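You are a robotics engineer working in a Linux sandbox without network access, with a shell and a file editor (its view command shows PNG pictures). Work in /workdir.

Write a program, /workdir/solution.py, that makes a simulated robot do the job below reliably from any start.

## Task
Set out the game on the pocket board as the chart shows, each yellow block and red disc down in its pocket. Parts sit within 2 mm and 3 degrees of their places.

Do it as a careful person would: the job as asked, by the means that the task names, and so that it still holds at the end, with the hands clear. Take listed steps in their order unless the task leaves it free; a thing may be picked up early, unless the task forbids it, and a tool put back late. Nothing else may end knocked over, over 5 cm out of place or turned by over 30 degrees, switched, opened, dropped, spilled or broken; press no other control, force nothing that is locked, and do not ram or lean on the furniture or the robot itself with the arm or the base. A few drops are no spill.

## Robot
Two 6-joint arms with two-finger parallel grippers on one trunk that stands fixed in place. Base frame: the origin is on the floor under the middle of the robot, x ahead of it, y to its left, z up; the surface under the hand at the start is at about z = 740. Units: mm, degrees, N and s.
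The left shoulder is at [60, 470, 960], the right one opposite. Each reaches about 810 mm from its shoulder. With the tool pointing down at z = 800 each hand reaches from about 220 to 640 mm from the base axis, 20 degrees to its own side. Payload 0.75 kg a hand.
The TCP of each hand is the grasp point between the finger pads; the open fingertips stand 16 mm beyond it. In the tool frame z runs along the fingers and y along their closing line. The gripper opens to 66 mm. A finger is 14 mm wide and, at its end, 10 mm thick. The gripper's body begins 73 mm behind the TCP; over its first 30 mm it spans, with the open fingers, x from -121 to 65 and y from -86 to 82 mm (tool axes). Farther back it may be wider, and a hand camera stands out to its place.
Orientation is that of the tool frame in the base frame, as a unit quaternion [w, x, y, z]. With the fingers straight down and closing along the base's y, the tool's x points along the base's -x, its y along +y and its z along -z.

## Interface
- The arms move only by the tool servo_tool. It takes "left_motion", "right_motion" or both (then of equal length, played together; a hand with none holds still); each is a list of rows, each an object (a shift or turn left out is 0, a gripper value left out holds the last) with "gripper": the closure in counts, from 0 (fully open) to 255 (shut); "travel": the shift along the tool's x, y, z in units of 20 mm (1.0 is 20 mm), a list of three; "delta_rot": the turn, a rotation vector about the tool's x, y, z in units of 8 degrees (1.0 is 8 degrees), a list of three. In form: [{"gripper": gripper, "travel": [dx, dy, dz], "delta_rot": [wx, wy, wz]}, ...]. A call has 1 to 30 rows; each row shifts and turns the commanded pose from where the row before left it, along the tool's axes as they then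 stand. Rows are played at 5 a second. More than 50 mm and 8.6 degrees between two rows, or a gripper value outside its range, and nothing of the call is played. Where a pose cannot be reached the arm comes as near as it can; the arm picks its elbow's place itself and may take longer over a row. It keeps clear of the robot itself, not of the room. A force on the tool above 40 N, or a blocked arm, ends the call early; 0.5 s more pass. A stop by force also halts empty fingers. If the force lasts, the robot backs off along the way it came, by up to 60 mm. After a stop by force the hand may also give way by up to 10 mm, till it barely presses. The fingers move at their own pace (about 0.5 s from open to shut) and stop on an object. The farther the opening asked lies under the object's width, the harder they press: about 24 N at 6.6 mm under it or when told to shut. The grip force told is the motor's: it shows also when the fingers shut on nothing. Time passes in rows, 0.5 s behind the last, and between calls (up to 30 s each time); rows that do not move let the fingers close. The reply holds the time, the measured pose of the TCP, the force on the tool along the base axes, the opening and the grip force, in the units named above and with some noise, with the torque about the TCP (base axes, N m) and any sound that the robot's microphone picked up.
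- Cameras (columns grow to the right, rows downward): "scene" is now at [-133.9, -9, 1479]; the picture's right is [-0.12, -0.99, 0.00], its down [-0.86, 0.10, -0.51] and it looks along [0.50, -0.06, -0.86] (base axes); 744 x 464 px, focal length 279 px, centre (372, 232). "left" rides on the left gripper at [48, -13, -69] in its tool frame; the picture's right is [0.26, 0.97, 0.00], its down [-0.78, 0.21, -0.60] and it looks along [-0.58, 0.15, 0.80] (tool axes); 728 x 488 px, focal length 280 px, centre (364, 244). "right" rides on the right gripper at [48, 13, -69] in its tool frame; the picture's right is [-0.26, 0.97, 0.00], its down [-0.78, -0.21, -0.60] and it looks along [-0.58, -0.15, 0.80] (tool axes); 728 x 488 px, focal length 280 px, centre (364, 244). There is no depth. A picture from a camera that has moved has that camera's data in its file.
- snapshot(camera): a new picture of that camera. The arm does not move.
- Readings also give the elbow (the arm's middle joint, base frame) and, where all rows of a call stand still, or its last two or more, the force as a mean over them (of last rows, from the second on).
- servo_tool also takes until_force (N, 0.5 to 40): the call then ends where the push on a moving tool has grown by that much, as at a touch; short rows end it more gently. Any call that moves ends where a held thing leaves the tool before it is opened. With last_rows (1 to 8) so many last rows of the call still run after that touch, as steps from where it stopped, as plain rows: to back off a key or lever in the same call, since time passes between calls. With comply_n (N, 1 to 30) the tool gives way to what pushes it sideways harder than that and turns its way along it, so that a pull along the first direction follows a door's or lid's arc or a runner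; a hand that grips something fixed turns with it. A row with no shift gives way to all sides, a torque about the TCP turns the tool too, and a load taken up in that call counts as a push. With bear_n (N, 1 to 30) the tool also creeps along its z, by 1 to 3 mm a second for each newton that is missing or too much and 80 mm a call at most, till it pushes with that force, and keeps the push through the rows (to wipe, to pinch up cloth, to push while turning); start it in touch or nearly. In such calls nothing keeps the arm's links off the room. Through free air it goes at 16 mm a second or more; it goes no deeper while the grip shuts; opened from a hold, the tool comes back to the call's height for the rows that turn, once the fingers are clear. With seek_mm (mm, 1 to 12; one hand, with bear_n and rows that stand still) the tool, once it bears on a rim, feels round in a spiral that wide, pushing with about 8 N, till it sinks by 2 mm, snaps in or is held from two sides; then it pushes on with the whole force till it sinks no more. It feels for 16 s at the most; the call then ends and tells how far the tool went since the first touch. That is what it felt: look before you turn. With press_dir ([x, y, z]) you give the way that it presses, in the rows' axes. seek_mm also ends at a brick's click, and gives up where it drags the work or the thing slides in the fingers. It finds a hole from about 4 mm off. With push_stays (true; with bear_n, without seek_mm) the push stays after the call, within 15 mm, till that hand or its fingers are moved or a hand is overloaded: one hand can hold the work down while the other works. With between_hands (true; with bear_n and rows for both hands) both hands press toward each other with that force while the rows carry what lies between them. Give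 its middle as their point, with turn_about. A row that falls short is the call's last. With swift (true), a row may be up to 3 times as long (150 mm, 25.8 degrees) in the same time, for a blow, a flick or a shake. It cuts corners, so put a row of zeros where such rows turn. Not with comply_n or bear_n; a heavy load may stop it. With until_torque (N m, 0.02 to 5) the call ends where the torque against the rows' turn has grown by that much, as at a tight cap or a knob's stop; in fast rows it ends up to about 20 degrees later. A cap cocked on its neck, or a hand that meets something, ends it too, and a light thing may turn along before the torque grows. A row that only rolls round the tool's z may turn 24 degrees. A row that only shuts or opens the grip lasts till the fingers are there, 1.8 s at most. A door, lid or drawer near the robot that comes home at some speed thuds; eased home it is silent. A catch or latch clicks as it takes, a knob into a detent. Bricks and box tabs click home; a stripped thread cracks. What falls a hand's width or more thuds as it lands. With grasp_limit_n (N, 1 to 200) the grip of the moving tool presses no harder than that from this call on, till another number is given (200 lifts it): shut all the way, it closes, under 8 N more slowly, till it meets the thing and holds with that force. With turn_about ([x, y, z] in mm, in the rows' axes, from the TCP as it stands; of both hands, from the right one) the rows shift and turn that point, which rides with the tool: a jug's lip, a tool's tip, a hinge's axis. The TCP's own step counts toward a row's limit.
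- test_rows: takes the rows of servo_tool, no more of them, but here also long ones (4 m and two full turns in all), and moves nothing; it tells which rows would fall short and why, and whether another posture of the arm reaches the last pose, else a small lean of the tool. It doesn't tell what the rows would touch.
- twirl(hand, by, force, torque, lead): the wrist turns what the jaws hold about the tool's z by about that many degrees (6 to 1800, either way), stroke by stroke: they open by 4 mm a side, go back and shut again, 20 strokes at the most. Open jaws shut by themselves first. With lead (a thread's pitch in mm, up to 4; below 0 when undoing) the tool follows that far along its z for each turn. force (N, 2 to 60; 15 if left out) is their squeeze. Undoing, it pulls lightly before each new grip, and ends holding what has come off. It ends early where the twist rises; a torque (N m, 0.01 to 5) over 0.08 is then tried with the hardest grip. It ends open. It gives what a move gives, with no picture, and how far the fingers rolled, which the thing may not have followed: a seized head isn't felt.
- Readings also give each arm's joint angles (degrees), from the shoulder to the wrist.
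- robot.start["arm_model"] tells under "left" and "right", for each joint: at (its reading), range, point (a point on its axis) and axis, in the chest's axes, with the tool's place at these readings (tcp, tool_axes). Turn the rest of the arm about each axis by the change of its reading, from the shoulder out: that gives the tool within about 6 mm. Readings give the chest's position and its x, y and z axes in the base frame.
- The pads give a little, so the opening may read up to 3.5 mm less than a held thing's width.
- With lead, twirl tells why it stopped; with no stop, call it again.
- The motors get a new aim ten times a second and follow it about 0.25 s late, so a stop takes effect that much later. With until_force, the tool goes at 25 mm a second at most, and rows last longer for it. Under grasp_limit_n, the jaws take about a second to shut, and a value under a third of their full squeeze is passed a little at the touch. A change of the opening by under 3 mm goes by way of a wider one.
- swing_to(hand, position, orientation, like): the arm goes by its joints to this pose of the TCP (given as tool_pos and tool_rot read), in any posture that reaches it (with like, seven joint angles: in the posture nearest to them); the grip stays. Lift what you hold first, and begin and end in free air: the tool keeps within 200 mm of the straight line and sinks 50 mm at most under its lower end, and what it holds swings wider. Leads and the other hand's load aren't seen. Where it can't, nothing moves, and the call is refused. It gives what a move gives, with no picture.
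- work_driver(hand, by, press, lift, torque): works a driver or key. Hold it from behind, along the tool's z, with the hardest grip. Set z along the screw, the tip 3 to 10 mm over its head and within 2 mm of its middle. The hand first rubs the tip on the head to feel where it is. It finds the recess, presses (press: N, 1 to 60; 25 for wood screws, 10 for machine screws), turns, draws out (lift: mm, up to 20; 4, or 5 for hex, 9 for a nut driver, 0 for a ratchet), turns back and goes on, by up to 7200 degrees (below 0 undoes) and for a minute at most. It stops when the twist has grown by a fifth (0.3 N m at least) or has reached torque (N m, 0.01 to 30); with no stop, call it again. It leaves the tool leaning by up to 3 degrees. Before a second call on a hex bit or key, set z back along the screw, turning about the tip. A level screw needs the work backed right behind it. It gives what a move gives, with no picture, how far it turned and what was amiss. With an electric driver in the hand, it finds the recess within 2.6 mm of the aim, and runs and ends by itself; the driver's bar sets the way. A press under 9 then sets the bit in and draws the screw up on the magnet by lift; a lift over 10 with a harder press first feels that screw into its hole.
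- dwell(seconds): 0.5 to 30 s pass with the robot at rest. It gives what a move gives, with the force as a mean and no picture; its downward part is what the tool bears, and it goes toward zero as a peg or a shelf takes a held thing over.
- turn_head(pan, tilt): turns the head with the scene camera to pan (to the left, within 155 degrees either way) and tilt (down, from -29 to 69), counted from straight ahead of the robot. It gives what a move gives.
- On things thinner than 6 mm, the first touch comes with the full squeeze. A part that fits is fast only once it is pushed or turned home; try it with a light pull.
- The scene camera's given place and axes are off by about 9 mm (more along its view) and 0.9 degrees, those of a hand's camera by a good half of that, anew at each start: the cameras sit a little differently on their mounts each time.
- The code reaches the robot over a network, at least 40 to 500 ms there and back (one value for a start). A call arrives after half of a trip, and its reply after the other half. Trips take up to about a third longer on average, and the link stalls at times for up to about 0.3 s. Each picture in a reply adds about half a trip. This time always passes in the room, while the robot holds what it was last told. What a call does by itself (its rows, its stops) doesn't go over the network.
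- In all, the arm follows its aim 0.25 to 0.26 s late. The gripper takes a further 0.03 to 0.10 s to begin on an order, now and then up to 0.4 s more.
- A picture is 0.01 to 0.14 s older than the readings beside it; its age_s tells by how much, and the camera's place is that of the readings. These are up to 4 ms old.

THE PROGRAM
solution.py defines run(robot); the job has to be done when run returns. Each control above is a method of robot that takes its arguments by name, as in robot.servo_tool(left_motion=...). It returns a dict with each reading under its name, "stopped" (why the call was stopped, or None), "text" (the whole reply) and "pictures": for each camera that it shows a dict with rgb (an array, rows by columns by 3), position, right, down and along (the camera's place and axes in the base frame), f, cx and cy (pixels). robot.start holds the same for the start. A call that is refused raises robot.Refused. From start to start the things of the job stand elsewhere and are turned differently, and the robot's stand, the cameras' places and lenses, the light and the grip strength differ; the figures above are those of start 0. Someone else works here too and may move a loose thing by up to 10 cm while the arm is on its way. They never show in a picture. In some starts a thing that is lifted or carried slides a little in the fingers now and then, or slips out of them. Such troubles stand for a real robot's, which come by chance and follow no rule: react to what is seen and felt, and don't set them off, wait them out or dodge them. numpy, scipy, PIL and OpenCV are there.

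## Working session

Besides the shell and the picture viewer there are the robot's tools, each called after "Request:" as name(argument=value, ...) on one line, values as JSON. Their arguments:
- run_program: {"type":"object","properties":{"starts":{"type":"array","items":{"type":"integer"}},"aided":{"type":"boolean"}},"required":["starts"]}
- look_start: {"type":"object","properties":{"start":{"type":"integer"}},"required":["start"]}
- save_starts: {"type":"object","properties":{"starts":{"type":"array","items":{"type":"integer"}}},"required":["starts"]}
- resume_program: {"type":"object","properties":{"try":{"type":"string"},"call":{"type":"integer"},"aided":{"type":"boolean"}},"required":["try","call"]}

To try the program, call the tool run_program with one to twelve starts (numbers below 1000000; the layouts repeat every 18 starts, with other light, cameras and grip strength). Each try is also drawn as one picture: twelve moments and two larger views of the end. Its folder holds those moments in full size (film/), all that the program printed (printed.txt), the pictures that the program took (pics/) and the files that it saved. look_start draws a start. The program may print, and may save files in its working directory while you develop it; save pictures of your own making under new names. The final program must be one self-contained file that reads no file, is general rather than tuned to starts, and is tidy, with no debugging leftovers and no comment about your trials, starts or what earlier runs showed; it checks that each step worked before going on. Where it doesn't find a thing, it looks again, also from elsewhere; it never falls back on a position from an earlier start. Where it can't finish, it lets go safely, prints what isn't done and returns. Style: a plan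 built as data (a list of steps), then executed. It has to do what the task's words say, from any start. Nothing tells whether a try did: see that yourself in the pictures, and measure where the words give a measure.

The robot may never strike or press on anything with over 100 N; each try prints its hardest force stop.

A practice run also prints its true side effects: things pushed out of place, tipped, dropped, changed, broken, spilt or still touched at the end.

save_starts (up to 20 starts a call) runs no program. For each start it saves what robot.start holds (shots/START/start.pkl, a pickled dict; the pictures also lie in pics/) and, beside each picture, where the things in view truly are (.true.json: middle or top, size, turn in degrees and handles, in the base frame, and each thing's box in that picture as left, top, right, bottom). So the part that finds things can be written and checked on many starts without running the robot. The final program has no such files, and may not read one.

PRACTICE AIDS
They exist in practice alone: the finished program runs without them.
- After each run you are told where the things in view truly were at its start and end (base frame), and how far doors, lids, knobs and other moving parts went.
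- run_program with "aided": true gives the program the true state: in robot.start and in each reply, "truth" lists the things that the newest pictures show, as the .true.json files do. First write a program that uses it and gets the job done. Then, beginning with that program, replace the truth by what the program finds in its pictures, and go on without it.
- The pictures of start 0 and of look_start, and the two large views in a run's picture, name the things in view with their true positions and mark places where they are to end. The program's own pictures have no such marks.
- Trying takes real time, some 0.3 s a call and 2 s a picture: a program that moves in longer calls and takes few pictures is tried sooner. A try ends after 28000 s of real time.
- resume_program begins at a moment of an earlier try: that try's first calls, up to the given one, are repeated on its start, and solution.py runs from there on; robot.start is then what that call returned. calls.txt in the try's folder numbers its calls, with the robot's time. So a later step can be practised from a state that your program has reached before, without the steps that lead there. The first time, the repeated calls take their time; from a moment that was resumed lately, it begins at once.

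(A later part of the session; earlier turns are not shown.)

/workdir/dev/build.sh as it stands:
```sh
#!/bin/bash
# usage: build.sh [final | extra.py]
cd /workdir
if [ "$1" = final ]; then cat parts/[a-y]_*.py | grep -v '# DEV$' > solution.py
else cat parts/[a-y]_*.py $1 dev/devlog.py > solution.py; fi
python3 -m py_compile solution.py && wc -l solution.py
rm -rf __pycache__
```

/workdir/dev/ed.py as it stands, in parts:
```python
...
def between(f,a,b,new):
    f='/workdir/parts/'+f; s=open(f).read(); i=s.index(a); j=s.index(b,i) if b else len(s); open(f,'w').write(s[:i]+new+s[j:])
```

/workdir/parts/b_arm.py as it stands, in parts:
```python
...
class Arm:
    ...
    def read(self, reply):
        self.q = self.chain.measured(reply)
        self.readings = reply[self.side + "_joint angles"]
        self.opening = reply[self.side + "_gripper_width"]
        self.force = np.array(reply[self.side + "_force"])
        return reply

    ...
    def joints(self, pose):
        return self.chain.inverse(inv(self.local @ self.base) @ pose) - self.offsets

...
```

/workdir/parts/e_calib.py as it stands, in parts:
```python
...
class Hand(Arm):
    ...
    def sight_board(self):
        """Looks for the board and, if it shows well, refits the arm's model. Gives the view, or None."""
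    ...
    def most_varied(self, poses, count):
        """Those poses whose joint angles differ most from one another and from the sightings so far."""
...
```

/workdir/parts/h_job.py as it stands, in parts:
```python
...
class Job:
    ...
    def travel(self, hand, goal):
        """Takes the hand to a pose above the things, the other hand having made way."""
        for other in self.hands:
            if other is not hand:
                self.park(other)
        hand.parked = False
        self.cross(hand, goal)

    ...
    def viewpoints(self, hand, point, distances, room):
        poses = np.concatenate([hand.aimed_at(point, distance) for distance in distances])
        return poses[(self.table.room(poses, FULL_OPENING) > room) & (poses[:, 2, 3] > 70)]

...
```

Request:
run_program(starts=[5,6], aided=true)

```text
start 5: the program ran to its end; ended at 1324 s after 486 calls; force stops 0; side effects: none; picture: runs/020_start5/film.png
truly, at the start (base frame, mm): glued block middle [283.0, -198.0, 759.0], turned 34.0 degrees; thick disc middle [510.0, -249.0, 746.0], turned 17.0 degrees; glued block middle [525.0, -5.0, 759.0], turned 108.0 degrees; glued block middle [433.0, 135.0, 759.0], turned 30.0 degrees; thick disc middle [268.0, -269.0, 746.0], turned -173.0 degrees; thick disc middle [583.0, 180.0, 746.0], turned -80.0 degrees; thick disc middle [331.0, 124.0, 746.0], turned 31.0 degrees; glued block middle [517.0, 76.0, 759.0], turned -102.0 degrees; glued block middle [326.0, 238.0, 759.0], turned -150.0 degrees; yellow plug middle [431.0, 385.0, 746.0], turned -90.0 degrees; yellow lead middle [321.0, 415.0, 743.0]; game chart middle [703.0, -55.0, 786.0], turned -90.0 degrees; yellow plug middle [431.0, 445.0, 746.0], turned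 -90.0 degrees
truly, at the end (base frame, mm): glued block middle [315.0, -112.0, 763.0], turned 90.0 degrees; thick disc middle [439.0, -51.0, 755.0], turned 33.0 degrees; glued block middle [439.0, -111.0, 763.0], turned 180.0 degrees; glued block middle [377.0, 12.0, 763.0], turned 0.0 degrees; thick disc middle [377.0, -113.0, 755.0], turned -159.0 degrees; thick disc middle [377.0, -49.0, 755.0], turned -111.0 degrees; thick disc middle [315.0, 12.0, 755.0], turned 16.0 degrees; glued block middle [438.0, 12.0, 763.0], turned 180.0 degrees; glued block middle [315.0, -50.0, 763.0], turned 180.0 degrees; yellow lead middle [321.0, 415.0, 743.0]; yellow plug middle [431.0, 385.0, 746.0], turned -90.0 degrees; yellow plug middle [431.0, 445.0, 746.0], turned -90.0 degrees
The game is set out.

start 6: the program ran to its end; ended at 1101 s after 462 calls; force stops 0; side effects: none; picture: runs/020_start6/film.png
truly, at the start (base frame, mm): glued block middle [327.0, -206.0, 759.0], turned -131.0 degrees; thick disc middle [458.0, -189.0, 746.0], turned -171.0 degrees; glued block middle [586.0, -98.0, 759.0], turned 13.0 degrees; glued block middle [555.0, 320.0, 759.0], turned 22.0 degrees; thick disc middle [558.0, -10.0, 746.0], turned -135.0 degrees; thick disc middle [452.0, 260.0, 746.0], turned -178.0 degrees; thick disc middle [379.0, 143.0, 746.0], turned 38.0 degrees; glued block middle [499.0, 158.0, 759.0], turned 40.0 degrees; glued block middle [610.0, 208.0, 759.0], turned 170.0 degrees; yellow lead middle [371.0, 465.0, 743.0]; yellow plug middle [481.0, 435.0, 746.0], turned -90.0 degrees
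truly, at the end (base frame, mm): glued block middle [364.0, -62.0, 763.0], turned -90.0 degrees; thick disc middle [427.0, -63.0, 755.0], turned -156.0 degrees; glued block middle [490.0, -62.0, 763.0], turned 0.0 degrees; glued block middle [365.0, 1.0, 763.0], turned 0.0 degrees; thick disc middle [488.0, 0.0, 755.0], turned -121.0 degrees; thick disc middle [427.0, 0.0, 755.0], turned 153.0 degrees; thick disc middle [365.0, 63.0, 755.0], turned 38.0 degrees; glued block middle [427.0, 62.0, 763.0], turned 0.0 degrees; glued block middle [490.0, 62.0, 763.0], turned -180.0 degrees; yellow lead middle [371.0, 465.0, 743.0]; yellow plug middle [481.0, 435.0, 746.0], turned -90.0 degrees; yellow plug middle [481.0, 495.0, 746.0], turned -90.0 degrees
Looking again: the left arm cannot reach a pose.
The game is set out.
```

```bash
cd /workdir; for r in 020_start5 020_start6; do echo == $r; grep -v '^truth\|^sight\|^board\|^next\|^reach\|^width\|^carry\|^hold\|^push' runs/$r/notes.txt | awk '/^locate/ && /n 2 / && !/none/ {next} {print}' | cut -c1-160; done
```

```text
== 020_start5
-- 8 find_board_and_chart
scene 0.91609925 [389.68 -31.91 740.     0.     0.     0.26] ('yyrrryyry', array([326.81,  37.25,   0.  ,   0.  ,   0.  ,  -1.05]))
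-- 10 survey
survey r[-108. -216.]0.15 r[ 126. -192.]0.12 r[192. 228.]0.07 r[-57. 171.]0.10 y[132. 123.]0.19 y[-63. 282.]0.14 y[138.  45.]0.20 y[ -96. -147.]0.17 y[ 42. 180.
-- 11 calibrate left
-- 25 calibrate right
locate yellow [147.64  44.7   -0.46] tilt 0.8 yaw 108.2 n 3 sought 713 share 0.69 match 0.95 handicap 0.00
locate yellow [147.68  44.42  -0.67] tilt 0.3 yaw 108.3 n 4 sought 962 share 0.68 match 0.94 handicap 0.00
locate yellow [ 56.16 184.28  -0.03] tilt 0.5 yaw 30.3 n 3 sought 778 share 0.70 match 0.96 handicap 0.00
locate yellow [-50.69 287.85  -0.39] tilt 0.7 yaw 29.7 n 3 sought 776 share 0.72 match 0.96 handicap 0.00
-- 89 pick right red[ 132.2 -198.2] [62.  0.]
confirm 286 0.92 0.95 [ 0.26 -0.38 -0.34 -0.12 -0.08  0.  ]
-- 99 insert right [62.  0.]
in hand 242 0.92 0.98 [ 1.44  0.56 -0.57  0.45 -0.58 -0.02]
gate 1 [0.21 1.18 7.84] [-0.2  0.7  0.1] [0. 0.]
lower [0.05 1.2  2.51] [-1.1 -1.7  5.3]
in hand 242 0.91 0.98 [ 0.14 -0.02 -0.29  0.17  0.29 -0.  ]
gate 2 [0.48 1.83 8.24] [1.  1.7 1.1] [0. 0.]
gate 3 [-0.21 -1.2   6.  ] [-0.5 -0.1  1.2] [-0.19 -0.73]
lower [-0.2  -0.71  1.85] [-0.4  0.5  1.2]
-- 125 check right red[61.99 -0.95]
-- 130 pick right red[-109.1  -219.35] [  0. -62.]
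confirm 292 0.76 0.98 [ 0.43  0.29 -0.02  0.03  0.25 -0.  ]
-- 140 insert right [  0. -62.]
in hand 245 0.84 0.99 [-0.22  0.13 -0.45 -2.55  0.87  0.45]
gate 0 [2.5  0.37 7.72] [-0.4  0.5  1.2] [0. 0.]
gate 1 [0.09 0.41 7.02] [0.1 0.9 0.8] [-1.   -0.15]
lower [-0.24  0.29  0.75] [0.6 0.3 3. ]
-- 154 check right red[ -0.06 -61.8 ]
-- 159 pick left red[206.03 229.61] [0. 0.]
confirm 292 0.73 0.99 [ 0.29 -0.08 -0.66 -0.16  0.34  0.  ]
-- 170 insert left [0. 0.]
in hand 244 0.77 0.98 [ 0.54 -0.12 -0.32 -0.1  -0.09  0.01]
gate 0 [-0.21 -0.91  7.2 ] [-0.7  2.3  0.8] [0. 0.]
lower [ 0.06 -0.99  3.53] [-1.   4.   3.5]
in hand 245 0.79 0.98 [ 0.13  0.01  0.03 -0.29 -1.14 -0.01]
gate 1 [0.55 0.64 5.94] [-2.6  3.8  0.3] [0. 0.]
lower [0.2  0.62 1.35] [0.2 1.4 1.7]
-- 188 check left red[-0.07  0.98]
-- 193 pick left red[-45.48 174.37] [-62.  62.]
confirm 286 0.77 1.00 [-0.05  0.08  0.19 -0.15  0.23 -0.01]
-- 202 insert left [-62.  62.]
in hand 237 0.82 0.97 [-0.44 -0.11 -0.51  0.29 -0.06 -0.  ]
gate 0 [ 1.92 -0.68  7.94] [-0.3 -1.1  1.9] [0. 0.]
gate 1 [-0.45 -0.32  6.9 ] [-0.2  0.2  1.8] [-0.77  0.27]
lower [ 0.75 -0.33  1.53] [0.1 0.1 1.6]
-- 217 check left red[-61.55  62.09]
-- 223 pick right yellow[147.79  44.46] [ 62. -62.]
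confirm 225 0.77 0.95 [ 0.06 -0.65  0.26 -0.04  0.04 -0.03]
-- 233 insert right [ 62. -62.]
in hand 180 0.84 0.99 [-0.33 -1.54 -0.26 -0.6   0.1  -0.22]
gate 0 [-0.11  0.95  8.03] [-3.  -1.1  0.3] [0. 0.]
gate 1 [1.28 0.34 9.79] [1.4 0.  1.5] [ 0.04 -0.38]
gate 2 [0.72 0.38 8.9 ] [-3.4 -1.7  0.7] [-0.47 -0.52]
lower [1.17 1.   3.56] [-0.8 -0.6  0.9]
-- 254 check right yellow[ 62.6  -60.92]
locate yellow [ 62.17 -61.72   3.56] tilt 0.1 yaw -0.5 n 3 sought 584 share 0.75 match 0.95 handicap 0.00
-- 262 pick left yellow[139.23 125.04] [62. 62.]
confirm 210 0.54 0.93 [ 0.43 -0.74  0.43 -0.09 -0.05 -0.13]
-- 273 insert left [62. 62.]
in hand 164 0.80 0.99 [ 0.11 -0.65 -0.22 -0.66  0.06 -0.12]
gate 0 [ 1.   -0.57  7.99] [-2.5  2.7  1.1] [0. 0.]
gate 1 [ 1.37 -0.16 10.16] [0.9 0.2 1.4] [-0.4   0.23]
gate 2 [-1.24  0.01  7.1 ] [-1.2  2.5  0.5] [-0.95  0.29]
gate 3 [-0.42 -0.31  8.92] [ 1.5 -0.3  1.9] [-0.45  0.29]
lower [-0.54 -0.28  1.19] [-0.2 -0.7  0.6]
-- 298 check left yellow[61.39 61.41]
locate yellow [61.18 61.79  4.34] tilt 0.7 yaw 0.1 n 3 sought 559 share 0.59 match 0.97 handicap 0.00
locate yellow [61.13 61.72  4.16] tilt 0.6 yaw 0.1 n 4 sought 741 share 0.65 match 0.90 handicap 0.00
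-- 309 pick left yellow[ 56.22 184.14] [ 0. 62.]
confirm 229 0.71 0.99 [ 0.18  0.09  0.02 -0.08 -0.33  0.11]
-- 319 insert left [ 0. 62.]
in hand 134 0.81 0.93 [ 0.7  -0.   -0.85  0.04  0.14 -0.45]
gate 0 [1.66 0.04 8.65] [ 1.  -0.5  1.4] [0. 0.]
gate 1 [-0.5   0.57  6.98] [-1.   1.8  0.9] [-0.66 -0.02]
lower [-0.11  0.42  2.61] [0.4 0.4 1. ]
-- 334 check left yellow[ 0.06 62.59]
locate yellow [-0.3  62.43  3.48] tilt 0.3 yaw 0.7 n 3 sought 595 share 0.70 match 0.95 handicap 0.00
locate yellow [-0.3  62.46  3.53] tilt 0.3 yaw 0.6 n 4 sought 756 share 0.70 match 0.96 handicap 0.00
-- 344 pick right yellow[ -94.91 -148.11] [-62. -62.]
confirm 279 0.93 1.00 [ 0.75 -0.09 -0.02 -0.08 -0.09  0.01]
locate red [-180. -132.    6.] none
-- 355 insert right [-62. -62.]
in hand 166 0.69 0.95 [-0.18 -1.    0.81 -1.01  0.06 -0.57]
gate 0 [ 0.17 -0.91  7.6 ] [-1.2 -2.5  0.9] [0. 0.]
gate 1 [0.68 2.16 8.75] [1.1 0.1 1.5] [-0.07  0.36]
gate 2 [-0.55  0.66  8.05] [-0.2 -0.4  1.1] [-0.34 -0.5 ]
lower [0.4  0.96 4.04] [-0.9 -1.   3.9]
-- 375 check right yellow[-61.12 -61.44]
locate yellow [-61.81 -61.9    3.82] tilt 0.1 yaw 89.6 n 3 sought 560 share 0.70 match 0.96 handicap 0.00
-- 383 pick left yellow[-50.48 287.74] [-62.   0.]
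confirm 219 0.75 0.99 [-0.51  0.22  0.37  0.04  0.24  0.18]
-- 394 insert left [-62.   0.]
in hand 177 0.88 1.00 [ 0.18  0.35 -0.34  0.02 -0.05  0.04]
gate 0 [0.65 0.92 7.83] [ 0.9 -0.5  1. ] [0. 0.]
gate 1 [ 0.65 -1.18  9.48] [ 0.2 -0.7  0.5] [-0.26 -0.37]
gate 2 [ 0.81 -0.42  7.69] [1.1 0.7 1.1] [-0.52  0.11]
lower [-0.27  0.55  1.3 ] [0.7 0.3 1.9]
-- 414 check left yellow[-62.29   0.48]
locate yellow [-62.59   0.51   3.97] tilt 0.4 yaw -0.7 n 3 sought 568 share 0.62 match 0.97 handicap 0.00
locate yellow [-62.55   0.58   3.87] tilt 0.4 yaw -0.5 n 4 sought 753 share 0.64 match 0.93 handicap 0.00
-- 428 survey
survey r[ -0. -63.]1.00 r[62. -1.]1.00 r[-0.  1.]1.00 r[-62.  62.]1.00 y[61. 62.]1.00 y[-62.   1.]1.00 y[ 62. -62.]1.00 y[-62. -62.]1.00 y[-0. 62.]1.00
locate yellow [ 62.51 -61.38   4.  ] tilt 0.5 yaw -0.3 n 3 sought 550 share 0.70 match 0.93 handicap 0.00
locate yellow [ 62.42 -61.37   4.  ] tilt 0.5 yaw -0.6 n 4 sought 735 share 0.73 match 0.95 handicap 0.00
locate yellow [61.13 61.45  4.06] tilt 0.5 yaw 0.2 n 3 sought 568 share 0.52 match 0.94 handicap 0.00
locate yellow [61.04 61.45  4.23] tilt 0.4 yaw -0.3 n 4 sought 761 share 0.56 match 0.95 handicap 0.00
locate yellow [-0.57 62.41  3.56] tilt 1.0 yaw 0.5 n 3 sought 539 share 0.67 match 0.94 handicap 0.00
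locate yellow [-0.42 62.43  3.48] tilt 1.0 yaw 0.5 n 4 sought 717 share 0.68 match 0.95 handicap 0.00
== 020_start6
-- 8 find_board_and_chart
scene 0.90266466 [422.89  -4.16 740.    -0.     0.     0.35] ('yyrrryyry', array([331.54,  26.99,   0.  ,   0.  ,   0.  ,   3.06]))
-- 10 survey
survey r[135. -12.]0.23 r[-45. 141.]0.19 r[ 30. 258.]0.11 r[  27. -186.]0.14 y[165. 201.]0.15 y[ 57. 150.]0.18 y[144. -93.]0.16 y[ -99. -204.]0.13 y[111. 312.]0
-- 11 calibrate left
TROUBLE 21 the left arm cannot reach a pose
-- 25 survey
survey r[135. -12.]0.23 r[-45. 141.]0.19 r[ 30. 258.]0.11 r[  27. -183.]0.14 y[165. 201.]0.15 y[ 57. 150.]0.19 y[144. -93.]0.17 y[ -99. -204.]0.13 y[111. 312.]0
-- 26 calibrate right
locate red [130.35  -9.93  -0.64] tilt 0.4 yaw -0.0 n 3 sought 811 share 0.75 match 0.93 handicap 0.00
locate red [130.35  -9.93  -0.59] tilt 0.2 yaw -0.0 n 4 sought 1054 share 0.77 match 0.91 handicap 0.00
locate yellow [183.26 210.41  -2.02] tilt 0.4 yaw 169.2 n 3 sought 732 share 0.60 match 0.93 handicap 0.00
locate yellow [183.45 210.33  -2.16] tilt 0.5 yaw 168.8 n 4 sought 939 share 0.53 match 0.93 handicap 0.00
locate yellow [128.35 323.51  -0.04] tilt 1.4 yaw 22.1 n 3 sought 778 share 0.48 match 0.91 handicap 0.00
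locate yellow [128.78 323.28  -0.89] tilt 0.6 yaw 22.1 n 4 sought 1022 share 0.51 match 0.93 handicap 0.00
-- 93 pick right red[130.33  -9.92] [62.  0.]
confirm 240 0.85 0.88 [ 0.21 -0.09  0.33 -0.1  -0.05 -0.  ]
-- 104 insert right [62.  0.]
in hand 248 0.87 0.97 [ 1.14 -0.14  0.32 -0.31 -0.04  0.06]
gate 0 [ 0.78 -0.02  7.77] [-0.4 -0.1  0.8] [0. 0.]
lower [0.53 0.2  1.35] [ 0.1 -1.   1.3]
-- 114 check right red[62.24 -0.26]
-- 120 pick right red[  30.88 -188.61] [  0. -62.]
confirm 286 0.85 0.97 [ 0.08  0.25 -0.08 -0.01  0.28  0.  ]
-- 130 insert right [  0. -62.]
in hand 239 0.83 0.98 [ 0.35 -0.11  0.13 -2.33 -1.16 -0.06]
gate 0 [-0.29 -0.08  5.04] [1.8 1.5 0.6] [0. 0.]
lower [-0.73 -0.76  1.49] [-2.  -0.9  1.3]
-- 140 check right red[ -0.45 -62.75]
-- 146 pick left red[ 26.04 262.26] [0. 0.]
confirm 286 0.91 0.99 [-0.92  0.45 -1.12  0.06 -0.1   0.  ]
locate red [ 87. 330.   6.] none
locate red [ 48. 189.   6.] none
-- 156 insert left [0. 0.]
in hand 245 0.69 0.99 [ 0.39  0.21 -2.03  0.29  1.88 -0.01]
gate 0 [0.52 2.08 5.15] [ 3.3 -4.7 -0.3] [0. 0.]
gate 1 [ 0.76 -1.09  5.5 ] [-3.4  4.7  0.7] [-0.21 -0.83]
lower [ 1.87 -2.31  3.88] [0.1 0.7 2.8]
in hand 243 0.80 0.99 [-0.39 -0.07  0.61  0.09  1.61  0.  ]
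gate 2 [ 0.27 -2.02  7.06] [ 0.1 -1.   1. ] [-0.21 -0.83]
gate 3 [ 0.39 -0.34  7.79] [ 0.4 -0.5  0.4] [-0.32 -0.02]
lower [ 0.47 -0.17  0.83] [ 0.  -0.3  3.4]
-- 184 check left red[0.02 0.41]
-- 190 pick left red[-47.95 142.63] [-62.  62.]
confirm 283 0.73 1.00 [-0.21  0.03  0.02  0.22 -0.28  0.01]
-- 200 insert left [-62.  62.]
in hand 241 0.76 0.98 [ 0.21  0.24 -0.9   1.21 -0.58 -0.01]
gate 0 [ 1.19 -0.83  8.04] [-0.4 -1.1  0.6] [0. 0.]
lower [ 1.02 -0.89  2.9 ] [-0.5  2.   6.1]
in hand 241 0.74 0.97 [-0.2  -0.09 -0.08 -0.21  0.22 -0.03]
gate 1 [ 0.15 -0.55  7.63] [-0.8 -1.   1.4] [0. 0.]
lower [ 0.71 -0.14  0.91] [ 0.7 -0.3  1.5]
-- 216 check left red[-61.53  62.55]
-- 221 pick right yellow[158.19 -97.87] [ 62. -62.]
confirm 253 0.78 0.84 [ 0.64 -0.57  0.15  0.05 -0.3  -0.02]
-- 232 insert right [ 62. -62.]
in hand 152 0.81 0.94 [ 2.11 -0.12 -3.37 -0.29 -2.39 -0.47]
gate 0 [-0.97 -2.26  7.03] [-2.2 -3.1  1.3] [0. 0.]
gate 1 [-0.23  1.27  7.92] [ 0.7 -0.3  0.9] [0.39 0.9 ]
gate 2 [0.49 0.78 7.59] [-0.2 -0.3  2. ] [0.48 0.39]
lower [0.51 0.67 2.2 ] [0.2 0.5 1.8]
-- 252 check right yellow[ 62.98 -61.02]
-- 257 pick left yellow[183.55 210.45] [62. 62.]
confirm 196 0.86 0.97 [ 0.3  -1.14 -0.29  0.12 -0.12  0.36]
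-- 267 insert left [62. 62.]
in hand 134 0.89 0.92 [ 0.1  -0.21 -0.56 -0.29  0.08 -0.11]
gate 0 [1.27 1.89 6.53] [-0.9  2.3  0.9] [0. 0.]
gate 1 [-0.15  0.15  7.97] [-0.1 -0.4  0.6] [-0.51 -0.76]
lower [ 0.09 -0.03  2.5 ] [0.5 0.5 2.9]
in hand 137 0.93 0.94 [-0.38  0.06 -2.66  0.17  1.05 -0.07]
gate 2 [-0.76  0.35  6.66] [-3.3  3.5  1.7] [-0.51 -0.76]
lower [-0.57 -0.01  1.67] [-2.9  3.7  1. ]
-- 291 check left yellow[62.8  61.42]
-- 296 pick left yellow[ 71.75 157.58] [ 0. 62.]
confirm 229 0.77 0.99 [ 0.47  1.49 -0.09  0.21  0.02  0.09]
-- 305 insert left [ 0. 62.]
in hand 128 0.87 0.96 [ 0.43  0.16 -1.78  0.02  0.57  0.37]
gate 0 [-0.6   1.27  5.09] [-0.7  2.3  0.9] [0. 0.]
gate 1 [-1.02 -1.69  7.12] [ 1.1 -1.4  1.2] [ 0.24 -0.51]
gate 2 [2.21 0.05 8.74] [ 0.7 -1.   1.1] [0.65 0.17]
gate 3 [-1.58  2.63  5.49] [-2.3  2.4  0.4] [-0.24  0.15]
gate 4 [-0.29 -0.03  5.75] [-2.3  2.2  0.9] [ 0.4 -0.9]
lower [-0.06 -0.12  3.83] [-0.4  0.1  0.5]
-- 335 check left yellow[ 0.13 62.28]
-- 340 pick right yellow[ -99.98 -205.7 ] [-62. -62.]
confirm 228 0.82 0.98 [ 0.27  0.66 -0.17  0.31  0.12 -0.19]
-- 350 insert right [-62. -62.]
in hand 151 0.79 0.97 [ 0.91 -0.36  0.2  -0.11 -0.42 -0.79]
gate 0 [ 1.97  1.87 10.03] [-1.6 -2.   1.3] [0. 0.]
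gate 1 [-1.61  0.15  7.69] [0.1 0.9 0.5] [-0.79 -0.75]
gate 2 [-0.22  0.28  8.01] [-0.3  0.7  1.3] [-0.15 -0.81]
lower [-0.25  0.47  2.29] [0.1 1.9 0.7]
-- 371 check right yellow[-62.24 -62.47]
-- 376 pick left yellow[128.74 323.49] [-62.   0.]
confirm 188 0.86 0.99 [-0.62  0.81 -0.99 -0.09 -0.01  0.02]
-- 386 insert left [-62.   0.]
in hand 129 0.86 0.97 [ 0.05  0.31 -1.06  0.2  -0.06 -0.15]
gate 0 [ 0.55 -1.78  7.15] [ 1.3 -0.5  2.7] [0. 0.]
gate 1 [-0.64  0.34  8.09] [-0.1 -0.4  1.2] [-0.22  0.71]
lower [-0.27  0.41  1.4 ] [ 0.4 -0.2  1.2]
-- 401 check left yellow[-62.4    0.55]
-- 410 survey
survey r[61. -0.]1.00 r[-62.  63.]1.00 r[-0.  1.]1.00 r[  0. -63.]1.00 y[62. 62.]1.00 y[ 0. 62.]1.00 y[ 62. -61.]1.00 y[-62. -63.]1.00 y[-62.   1.]1.00
locate yellow [-62.69 -62.61   3.81] tilt 0.3 yaw 89.5 n 3 sought 575 share 0.66 match 0.96 handicap 0.00
locate yellow [-62.54 -62.53   3.88] tilt 0.8 yaw 89.3 n 4 sought 757 share 0.67 match 0.96 handicap 0.00
locate yellow [-62.33   0.7    3.59] tilt 0.3 yaw -0.1 n 3 sought 567 share 0.70 match 0.96 handicap 0.00
```

```bash
cd /workdir; sed -n 1,25p runs/020_start6/notes.txt | grep -v '^truth' | cut -c1-200; sed -n 10,24p runs/020_start6/calls.txt | cut -c1-200; cat dev/lib.py; cat dev/ed.py; cat dev/w4.py
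```

```text
-- 8 find_board_and_chart
scene 0.90266466 [422.89  -4.16 740.    -0.     0.     0.35] ('yyrrryyry', array([331.54,  26.99,   0.  ,   0.  ,   0.  ,   3.06]))
-- 10 survey
survey r[135. -12.]0.23 r[-45. 141.]0.19 r[ 30. 258.]0.11 r[  27. -186.]0.14 y[165. 201.]0.15 y[ 57. 150.]0.18 y[144. -93.]0.16 y[ -99. -204.]0.13 y[111. 312.]0.04
-- 11 calibrate left
sight left 0.80 503 492 [ -1.19 -16.38   6.6   -0.44  -4.59  -5.06]
sight left 0.84 472 467 [16.32  4.31  2.08  0.97 -0.51  0.85]
sight left 0.88 408 408 [ 0.09 -2.3   0.79 -0.01 -0.02  0.08]
sight left 0.83 506 506 [ 2.48 -1.76  2.7  -0.75  0.23 -0.61]
TROUBLE 21 the left arm cannot reach a pose
-- 25 survey
survey r[135. -12.]0.23 r[-45. 141.]0.19 r[ 30. 258.]0.11 r[  27. -183.]0.14 y[165. 201.]0.15 y[ 57. 150.]0.19 y[144. -93.]0.17 y[ -99. -204.]0.13 y[111. 312.]0.04
-- 26 calibrate right
sight right 0.78 503 503 [ 3.77 -3.97 12.37 -0.71 -0.24  0.16]
sight right 0.90 477 477 [2.32 7.61 1.76 0.54 0.31 0.07]
sight right 0.84 475 473 [-5.45 -2.08 -1.96  0.03  0.09 -0.  ]
sight right 0.79 524 524 [ 0.12  0.05  0.49  0.03 -0.06 -0.03]
sight right 0.91 443 439 [ 0.04  0.29  0.16  0.17 -0.1  -0.02]
sight right 0.87 524 524 [ 0.18 -0.17  0.1  -0.12 -0.12  0.02]
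board 0 0 [0. 0. 0. 0. 0. 0.]
board 0 0 [0. 0. 0. 0. 0. 0.]
locate yellow [-100.17 -205.73    0.13] tilt 0.6 yaw 48.8 n 2 sought 518 share 0.78 match 1.00 handicap 0.00
10 13.8 s snapshot
11 15.3 s snapshot
12 19.5 s servo_tool
13 19.6 s snapshot
14 27.5 s servo_tool
15 29.5 s servo_tool
16 29.5 s snapshot
17 35.1 s servo_tool
18 35.2 s snapshot
19 42.9 s servo_tool
20 48.3 s servo_tool
21 48.4 s snapshot
22 50.6 s servo_tool
23 51.9 s servo_tool
24 52.7 s swing_to
import glob,pickle
exec(''.join(open(f).read() for f in sorted(glob.glob('/workdir/parts/[a-y]_*.py'))))
note=print
keep=lambda *a,**k:None
MOVES=[]
np.set_printoptions(suppress=True,precision=2,linewidth=200)
def draw(view,solids=(),points=None,gamma=.7,col=(0,255,0)):
    o=(255*(view.rgb/255.)**gamma).astype('u1').copy()
    for s in solids:
        cs,_=cv2.findContours(view.cover([s]),cv2.RETR_EXTERNAL,cv2.CHAIN_APPROX_NONE); cv2.drawContours(o,cs,-1,col,1)
    if points is not None:
        for u in view.project(points): cv2.circle(o,tuple(np.round(u).astype(int).tolist()),1,(0,0,255),-1)
    return o
def sheet(ims,cols,out='/tmp/o.png',scale=1):
    ims=list(ims); h=max(i.shape[0] for i in ims); w=max(i.shape[1] for i in ims)
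    ims=[np.pad(i,((0,h-i.shape[0]),(0,w-i.shape[1]),(0,0))) for i in ims]
    while len(ims)%cols: ims.append(ims[0]*0)
    o=np.vstack([np.hstack(ims[i:i+cols]) for i in range(0,len(ims),cols)])
    cv2.imwrite(out,cv2.resize(o,None,fx=scale,fy=scale,interpolation=cv2.INTER_AREA if scale<1 else cv2.INTER_CUBIC)[...,::-1])
import json,os
def load(run):
    """views of a run: list of dict(call,side,view(),truth,...)"""
    d=glob.glob(f'/workdir/runs/{run}*')[0]
    L=pickle.load(open(d+'/log.pkl','rb'))
    files=[f for f in sorted(glob.glob(d+'/pics/*.png'),key=lambda f:int(os.path.basename(f).split('_')[0])) if not os.path.basename(f).startswith('000')]
    out=[];k=0
    for i,e in enumerate(L):
        if e['tag']=='view':
            e=dict(e); e['file']=files[k]; k+=1; e['truth']=L[i-1]['reply'].get('truth'); assert e['side'] in e['file'],(e['file'],e['side'])
            out.append(e)
    return out
def view_of(e):
    rgb=cv2.imread(e['file'])[...,::-1].copy(); h,w=rgb.shape[:2]
    return View(dict(rgb=rgb,f=e['f'],cx=w/2,cy=h/2),e['pose'].copy(),fingers_at(e['tool'],e['opening']) if 'tool' in e else ())
def crop(v,piece,edges=True,size=110,z=3):
    c=np.round(v.project(piece.middle)).astype(int)
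    o=(255*(v.rgb/255.)**.7).astype('u1'); y=np.repeat(np.clip(v.colours[piece.kind.colour]*2+30,0,255).astype('u1')[...,None],3,2)
    res=[]
    for im in (o,y):
        im=np.pad(im,((size,size),(size,size),(0,0)))[c[1]:c[1]+2*size,c[0]:c[0]+2*size]
        im=cv2.resize(im,None,fx=z,fy=z,interpolation=cv2.INTER_CUBIC)
        m=Finder(v,piece.kind,[]).edges(piece.pose)
        for u,f in zip(v.project(apply(piece.pose,m[0])),m[2]):
            cv2.circle(im,tuple(np.round((u-c+size+.5)*z).astype(int).tolist()),1,(0,255,0) if f.any() else (255,0,255),-1)
        res.append(im)
    return res

def truths(e,board):
    out=[]
    for t in e['truth'] or []:
        k=BLOCK if t['name']=='glued block' else DISC if t['name']=='thick disc' else None
        if k:
            c=np.array(t['centre'])-[*board,740]
            p=Piece(k,shift(*c)@turn(2,np.radians(t['yaw']))@shift(z=-k.height/2),True); p.tilt=t['tilt']; out.append(p)
    return out
def sub(f,a,b):
    f='/workdir/parts/'+f; s=open(f).read(); assert a in s,(f,a); open(f,'w').write(s.replace(a,b))
def between(f,a,b,new):
    f='/workdir/parts/'+f; s=open(f).read(); i=s.index(a); j=s.index(b,i) if b else len(s); open(f,'w').write(s[:i]+new+s[j:])
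from lib import *
import time,sys,lib
L=pickle.load(open('layouts.pkl','rb'))
for s in map(int,sys.argv[1:]) if sys.argv[1:] else range(18):
    S=pickle.load(open(f'/workdir/shots/{s}/start.pkl','rb'))
    class R: start=S
    hands=[Hand(R,x) for x in ('left','right')]
    b=L[s]['board']; base=shift(-b[0],-b[1],-740)
    for h in hands: h.base=base
    T=Table({c:(DISC if k=='D' else BLOCK) for c,k in zip(CELLS,'BBDDDBBDB')},[(ROBOT_STAND,base)],[])
    for t in L[s]['things']:
        P=base@shift(*t['centre'][:2],740)
        if 'chart' in t['name']: T.fixtures.append((CHART_SHAPE,P@turn(2,np.radians(t['yaw']+90))@shift(0,45)))
        else: T.pieces.append(Piece(DISC if 'disc' in t['name'] else BLOCK,P@turn(2,np.radians(t['yaw'])),True))
    out=[]
    lib.note=lambda *a:out.append(a[1][0]+a[4]+''.join(x[0][0].upper() for x in a[5]))
    t0=time.time(); plan=plan_carries(T,hands)
    print(s,len(T.pieces),len(out),*out,'%.1fs'%(time.time()-t0))
    if sys.argv[1:]:
        done={st[2] for st in plan if st[0]=='pick'}
        for p in T.pieces:
            if p not in done:
                print(p.kind.name,p.pose[:2,3],np.degrees(yaw_of(p.pose)),'chart',T.fixtures[-1][1][:2,3],[q.pose[:2,3] for q in T.pieces if q.gap_to(p.middle)<150])
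                for h in hands:
                    tools,c=T.grasps(h,p); m=h.margin(tools)
                    print(h.side,norm((p.middle-h.shoulder)[:2]),m.max(0))
                    for i,j in zip(*np.where(m>-3)):
                        f,b=gripper_points(tools[i,j][None],np.array([openings_of(p.kind,16)[i]]))
                        print('  ',i,np.degrees(LEANS[j]).round(),'m %.0f %.0f %.0f'%(m[i,j],h.margin(lifted(tools[i,j])),h.margin(hover_of(tools[i,j]))),clearance(f,T.obstacles(p)),clearance(b,T.obstacles(p)),b[...,2].min().round(),c[i,j].round(1))
                    if h.side=='left':
                        for j in range(7,11): print(np.degrees(h.joints(tools[3,j])),np.degrees(h.joints(hover_of(tools[3,j]))),np.degrees(h.joints(lifted(tools[3,j]))),norm(tools[3,j][:3,3]-h.chain.hand*tools[3,j][:3,2]-h.shoulder))
                        c=h.chain; print(np.degrees(c.low),np.degrees(c.high),np.degrees(c.kink),c.upper,c.fore,c.hand,S['arm_model']['left']['range'])
```

```bash
cd /workdir/dev; cp -r ../parts old/parts_020; cat > /tmp/e.py <<'EOF'
from ed import *
between('e_calib.py','    def most_varied(',None,'''    def least_alike(self, poses, postures):
        """The pose whose joint angles differ most from all these postures."""
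        gaps = norm((self.joints(poses)[:, None] - postures) * [1, 1, 1, 1, 1, 0.3], axis=-1)
        return poses[gaps.min(1).argmax()]
''')
between('h_job.py','''        for _ in range(3):
            for pose in hand.most_varied''','''        if len(hand.sightings) < 4:
            raise''','''        postures = [hand.q]
        while len(hand.sightings) < 6 and len(postures) < 12:
            self.travel(hand, hand.least_alike(self.viewpoints(hand, centre, [220], room=35), postures))
            postures.append(hand.q)
            hand.sight_board()
''')
EOF
PYTHONPATH=. python3 /tmp/e.py; ./build.sh
cat > sm.py <<'EOF'
# compact summary of runs: anomalies only
import sys,re,glob,numpy as np
def nums(s): return [float(x) for x in re.findall(r'-?\d+\.?\d*',s)]
for run in sys.argv[1:]:
  for d in sorted(glob.glob(f'/workdir/runs/{run}*')):
    L=open(d+'/notes.txt').read().split('\n'); step=''; gates=[]; touches=0; out=[]; lows=0; mm=[]; ch=[]
    for l in L:
        w=l.split(' ')[0]
        if w=='--':
            step=l[3:60]
            if 'insert' in l: gates.append(0); lows=0
            if 'set_' in l: out.append(step)
        elif w=='gate': gates[-1]+=1
        elif w=='lower':
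            lows+=1; touches+=lows>1
        elif w in('TROUBLE','STOP','aside','landing','Traceback'): out.append(l[:170]+'  @'+step)
        elif w=='locate':
            if 'none' in l:
                if 'pick' not in step: out.append(l+'  @'+step)
            else:
                v=nums(l); mm.append(v[-3]+3*v[-2]-2)
                if v[-1]>0 or v[3]>2.5 or mm[-1]<1.2 or 'pick' in step: out.append(l+'  @'+step)
        elif w=='confirm':
            v=nums(l); ch.append(v[2])
            if v[2]<.82: out.append(l+'  @'+step)
        elif w=='in':
            v=nums(l)
            if v[1]+3*v[2]-2<1.35 or max(map(abs,v[3:]))>4: out.append(l+'  @'+step)
        elif w=='sight':
            v=nums(l)
            if v[0]<.6 or v[2]<300: out.append(l)
        elif w=='scene':
            if nums(l)[0]<.8 or 'yyrrryyry' not in l: out.append(l)
        elif w=='hold':
            if nums(l)[-1]>30: out.append(l+'  @'+step)
        elif w=='reach':
            v=nums(l)
            if v[-1]>6: out.append(l+'  @'+step)
    print('==',d.split('/')[-1],'gates',gates,'touches',touches,'merit min %.2f'%min(mm+[9]),'confirm min %.2f'%min(ch+[9]))
    for o in out: print('  ',o)
EOF
python3 sm.py 019 020
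```

```text
1655 solution.py
== 019_start1 gates [1, 1, 1, 1, 2, 3, 1, 1, 4] touches 0 merit min 1.44 confirm min 0.94
   locate yellow [264.  -63.   19.2] none  @25 calibrate right
   locate yellow [264.  -63.   19.2] none  @25 calibrate right
   in hand 129 0.91 0.99 [ 1.34  0.13 -0.28  0.42  4.55 -0.71]  @295 insert right [-62. -62.]
== 019_start4 gates [2, 1, 5, 2, 1, 3, 2, 5, 2] touches 1 merit min 1.30 confirm min 0.94
   hold 3 14 lean 52 cost 37.5  @249 pick left yellow[258.14 175.31] [-100.  175.]
   260 set_down left [-100.  175.]
== 020_start5 gates [3, 2, 2, 2, 3, 4, 2, 3, 3] touches 2 merit min 1.34 confirm min 0.93
== 020_start6 gates [1, 1, 4, 2, 3, 3, 5, 3, 2] touches 3 merit min 1.21 confirm min 0.84
   TROUBLE 21 the left arm cannot reach a pose  @11 calibrate left
```

Request:
run_program(starts=[110,111,115,116,117,118])

```text
start 110: the program ran to its end; ended at 1247 s after 504 calls; force stops 0; side effects: none; picture: runs/021_start110/film.png
truly, at the start (base frame, mm): glued block middle [490.0, -256.0, 759.0], turned -117.0 degrees; thick disc middle [408.0, -234.0, 746.0], turned -124.0 degrees; glued block middle [497.0, -189.0, 759.0], turned -109.0 degrees; glued block middle [372.0, 212.0, 759.0], turned -101.0 degrees; thick disc middle [585.0, -284.0, 746.0], turned -14.0 degrees; thick disc middle [389.0, 32.0, 746.0], turned 119.0 degrees; thick disc middle [467.0, -16.0, 746.0], turned -1.0 degrees; glued block middle [470.0, 52.0, 759.0], turned -126.0 degrees; glued block middle [464.0, -101.0, 759.0], turned 170.0 degrees; game chart middle [653.0, -83.0, 786.0], turned -88.0 degrees
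truly, at the end (base frame, mm): glued block middle [264.0, -161.0, 763.0], turned 90.0 degrees; thick disc middle [327.0, -162.0, 755.0], turned -109.0 degrees; glued block middle [389.0, -162.0, 763.0], turned 180.0 degrees; glued block middle [327.0, -37.0, 763.0], turned -180.0 degrees; thick disc middle [327.0, -101.0, 755.0], turned 31.0 degrees; thick disc middle [265.0, -38.0, 755.0], turned 74.0 degrees; thick disc middle [388.0, -100.0, 755.0], turned -1.0 degrees; glued block middle [389.0, -38.0, 763.0], turned -180.0 degrees; glued block middle [265.0, -100.0, 763.0], turned 0.0 degrees; yellow lead middle [271.0, 365.0, 743.0]; yellow plug middle [381.0, 395.0, 746.0], turned -90.0 degrees; yellow plug middle [381.0, 335.0, 746.0], turned -90.0 degrees
Looking again: the left arm cannot reach a pose.
The game is set out.

start 111: the program ran to its end; ended at 1396 s after 584 calls; force stops 0; side effects: none; picture: runs/021_start111/film.png
truly, at the start (base frame, mm): glued block middle [355.0, -398.0, 759.0], turned -33.0 degrees; thick disc middle [446.0, -328.0, 746.0], turned -126.0 degrees; glued block middle [366.0, -301.0, 759.0], turned 81.0 degrees; glued block middle [542.0, -371.0, 759.0], turned -175.0 degrees; thick disc middle [270.0, -320.0, 746.0], turned -170.0 degrees; thick disc middle [539.0, 71.0, 746.0], turned -126.0 degrees; thick disc middle [296.0, 140.0, 746.0], turned 79.0 degrees; glued block middle [287.0, 53.0, 759.0], turned -171.0 degrees; glued block middle [402.0, 7.0, 759.0], turned 50.0 degrees; yellow plug middle [381.0, 285.0, 746.0], turned -90.0 degrees; yellow lead middle [271.0, 315.0, 743.0]; game chart middle [638.0, -152.0, 786.0], turned -92.0 degrees; yellow plug middle [381.0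, 345.0, 746.0], turned -90.0 degrees
truly, at the end (base frame, mm): glued block middle [264.0, -150.0, 763.0], turned -180.0 degrees; thick disc middle [388.0, -150.0, 755.0], turned -95.0 degrees; glued block middle [264.0, -213.0, 763.0], turned -180.0 degrees; glued block middle [389.0, -212.0, 763.0], turned 180.0 degrees; thick disc middle [327.0, -212.0, 755.0], turned -155.0 degrees; thick disc middle [265.0, -87.0, 755.0], turned 144.0 degrees; thick disc middle [328.0, -150.0, 755.0], turned -26.0 degrees; glued block middle [327.0, -88.0, 763.0], turned 180.0 degrees; glued block middle [389.0, -88.0, 763.0], turned 91.0 degrees; yellow plug middle [381.0, 345.0, 746.0], turned -90.0 degrees; yellow lead middle [271.0, 315.0, 743.0]; yellow plug middle [381.0, 285.0, 746.0], turned -90.0 degrees
Looking again: a red disc has shifted too far in the fingers.
Looking again: a yellow block does not go into its pocket.
The game is set out.

start 115: the program ran to its end; ended at 1017 s after 458 calls; force stops 0; side effects: none; picture: runs/021_start115/film.png
truly, at the start (base frame, mm): glued block middle [413.0, -250.0, 759.0], turned -2.0 degrees; thick disc middle [626.0, -257.0, 746.0], turned 12.0 degrees; glued block middle [535.0, -88.0, 759.0], turned 154.0 degrees; glued block middle [524.0, 16.0, 759.0], turned 172.0 degrees; thick disc middle [298.0, -251.0, 746.0], turned 119.0 degrees; thick disc middle [523.0, 154.0, 746.0], turned 49.0 degrees; thick disc middle [337.0, 129.0, 746.0], turned -173.0 degrees; glued block middle [376.0, 197.0, 759.0], turned -54.0 degrees; glued block middle [427.0, 134.0, 759.0], turned 46.0 degrees; yellow plug middle [431.0, 385.0, 746.0], turned -90.0 degrees; game chart middle [694.0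, -9.0, 786.0], turned -92.0 degrees; yellow lead middle [321.0, 415.0, 743.0]
truly, at the end (base frame, mm): glued block middle [314.0, -113.0, 763.0], turned 0.0 degrees; thick disc middle [438.0, -50.0, 755.0], turned 42.0 degrees; glued block middle [439.0, -112.0, 763.0], turned 90.0 degrees; glued block middle [439.0, 12.0, 763.0], turned -180.0 degrees; thick disc middle [378.0, -112.0, 755.0], turned 134.0 degrees; thick disc middle [377.0, -50.0, 755.0], turned 20.0 degrees; thick disc middle [315.0, 12.0, 755.0], turned 172.0 degrees; glued block middle [315.0, -49.0, 763.0], turned -90.0 degrees; glued block middle [377.0, 13.0, 763.0], turned 0.0 degrees; yellow lead middle [321.0, 415.0, 743.0]; yellow plug middle [431.0, 385.0, 746.0], turned -90.0 degrees; yellow plug middle [431.0, 445.0, 746.0], turned -90.0 degrees
Looking again: the fingers did not close well on a yellow block.
The game is set out.

start 116: the program ran to its end; ended at 1079 s after 450 calls; force stops 0; side effects: none; picture: runs/021_start116/film.png
truly, at the start (base frame, mm): glued block middle [528.0, -147.0, 759.0], turned 62.0 degrees; thick disc middle [424.0, -274.0, 746.0], turned -95.0 degrees; glued block middle [518.0, -29.0, 759.0], turned -151.0 degrees; glued block middle [469.0, -205.0, 759.0], turned 79.0 degrees; thick disc middle [263.0, -231.0, 746.0], turned 63.0 degrees; thick disc middle [601.0, 89.0, 746.0], turned -42.0 degrees; thick disc middle [399.0, 125.0, 746.0], turned 163.0 degrees; glued block middle [532.0, 57.0, 759.0], turned 85.0 degrees; glued block middle [465.0, 214.0, 759.0], turned 137.0 degrees; yellow plug middle [431.0, 385.0, 746.0], turned -90.0 degrees; yellow lead middle [321.0, 415.0, 743.0]; yellow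 plug middle [431.0, 445.0, 746.0], turned -90.0 degrees
truly, at the end (base frame, mm): glued block middle [439.0, -112.0, 763.0], turned 91.0 degrees; thick disc middle [377.0, -113.0, 755.0], turned -80.0 degrees; glued block middle [315.0, -50.0, 763.0], turned 179.0 degrees; glued block middle [314.0, -112.0, 763.0], turned 90.0 degrees; thick disc middle [377.0, -51.0, 755.0], turned 18.0 degrees; thick disc middle [439.0, -51.0, 755.0], turned -69.0 degrees; thick disc middle [315.0, 12.0, 755.0], turned 148.0 degrees; glued block middle [439.0, 11.0, 763.0], turned 0.0 degrees; glued block middle [377.0, 12.0, 763.0], turned 90.0 degrees; yellow lead middle [321.0, 415.0, 743.0]; yellow plug middle [431.0, 385.0, 746.0], turned -90.0 degrees; yellow plug middle [431.0, 445.0, 746.0], turned -90.0 degrees
The game is set out.

start 117: the program ran to its end; ended at 1000 s after 410 calls; force stops 0; side effects: none; picture: runs/021_start117/film.png
truly, at the start (base frame, mm): glued block middle [482.0, -179.0, 759.0], turned 38.0 degrees; thick disc middle [361.0, -254.0, 746.0], turned 0.0 degrees; glued block middle [540.0, -275.0, 759.0], turned -27.0 degrees; glued block middle [473.0, 117.0, 759.0], turned -67.0 degrees; thick disc middle [263.0, -367.0, 746.0], turned 56.0 degrees; thick disc middle [444.0, 46.0, 746.0], turned -33.0 degrees; thick disc middle [264.0, 74.0, 746.0], turned -147.0 degrees; glued block middle [424.0, -298.0, 759.0], turned 68.0 degrees; glued block middle [465.0, -93.0, 759.0], turned 80.0 degrees; game chart middle [652.0, -53.0, 786.0], turned -93.0 degrees; yellow plug middle [381.0, 335.0, 746.0], turned -90.0 degrees; yellow lead middle [271.0, 365.0, 743.0]
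truly, at the end (base frame, mm): glued block middle [265.0, -100.0, 763.0], turned 90.0 degrees; thick disc middle [388.0, -100.0, 755.0], turned 15.0 degrees; glued block middle [388.0, -162.0, 763.0], turned 0.0 degrees; glued block middle [327.0, -38.0, 763.0], turned -90.0 degrees; thick disc middle [328.0, -162.0, 755.0], turned 86.0 degrees; thick disc middle [328.0, -100.0, 755.0], turned -3.0 degrees; thick disc middle [265.0, -38.0, 755.0], turned -132.0 degrees; glued block middle [265.0, -162.0, 763.0], turned -90.0 degrees; glued block middle [389.0, -38.0, 763.0], turned -180.0 degrees; yellow lead middle [271.0, 365.0, 743.0]; yellow plug middle [381.0, 395.0, 746.0], turned -90.0 degrees; yellow plug middle [381.0, 335.0, 746.0], turned -90.0 degrees
The game is set out.

start 118: the program ran to its end; ended at 1094 s after 431 calls; force stops 0; side effects: none; picture: runs/021_start118/film.png
truly, at the start (base frame, mm): glued block middle [518.0, 109.0, 759.0], turned 151.0 degrees; thick disc middle [442.0, -246.0, 746.0], turned 66.0 degrees; glued block middle [520.0, -241.0, 759.0], turned 42.0 degrees; glued block middle [458.0, 186.0, 759.0], turned -2.0 degrees; thick disc middle [277.0, -234.0, 746.0], turned -130.0 degrees; thick disc middle [509.0, -51.0, 746.0], turned -149.0 degrees; thick disc middle [280.0, 129.0, 746.0], turned 158.0 degrees; glued block middle [604.0, 154.0, 759.0], turned 82.0 degrees; glued block middle [381.0, 137.0, 759.0], turned 82.0 degrees
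truly, at the end (base frame, mm): glued block middle [439.0, 13.0, 763.0], turned 90.0 degrees; thick disc middle [376.0, -112.0, 755.0], turned 82.0 degrees; glued block middle [439.0, -112.0, 763.0], turned 90.0 degrees; glued block middle [378.0, 12.0, 763.0], turned -90.0 degrees; thick disc middle [376.0, -50.0, 755.0], turned -142.0 degrees; thick disc middle [438.0, -50.0, 755.0], turned -134.0 degrees; thick disc middle [315.0, 13.0, 755.0], turned 143.0 degrees; glued block middle [315.0, -111.0, 763.0], turned 0.0 degrees; glued block middle [314.0, -50.0, 763.0], turned -90.0 degrees; yellow lead middle [321.0, 415.0, 743.0]; yellow plug middle [431.0, 385.0, 746.0], turned -90.0 degrees; yellow plug middle [431.0, 445.0, 746.0], turned -90.0 degrees
The game is set out.
```

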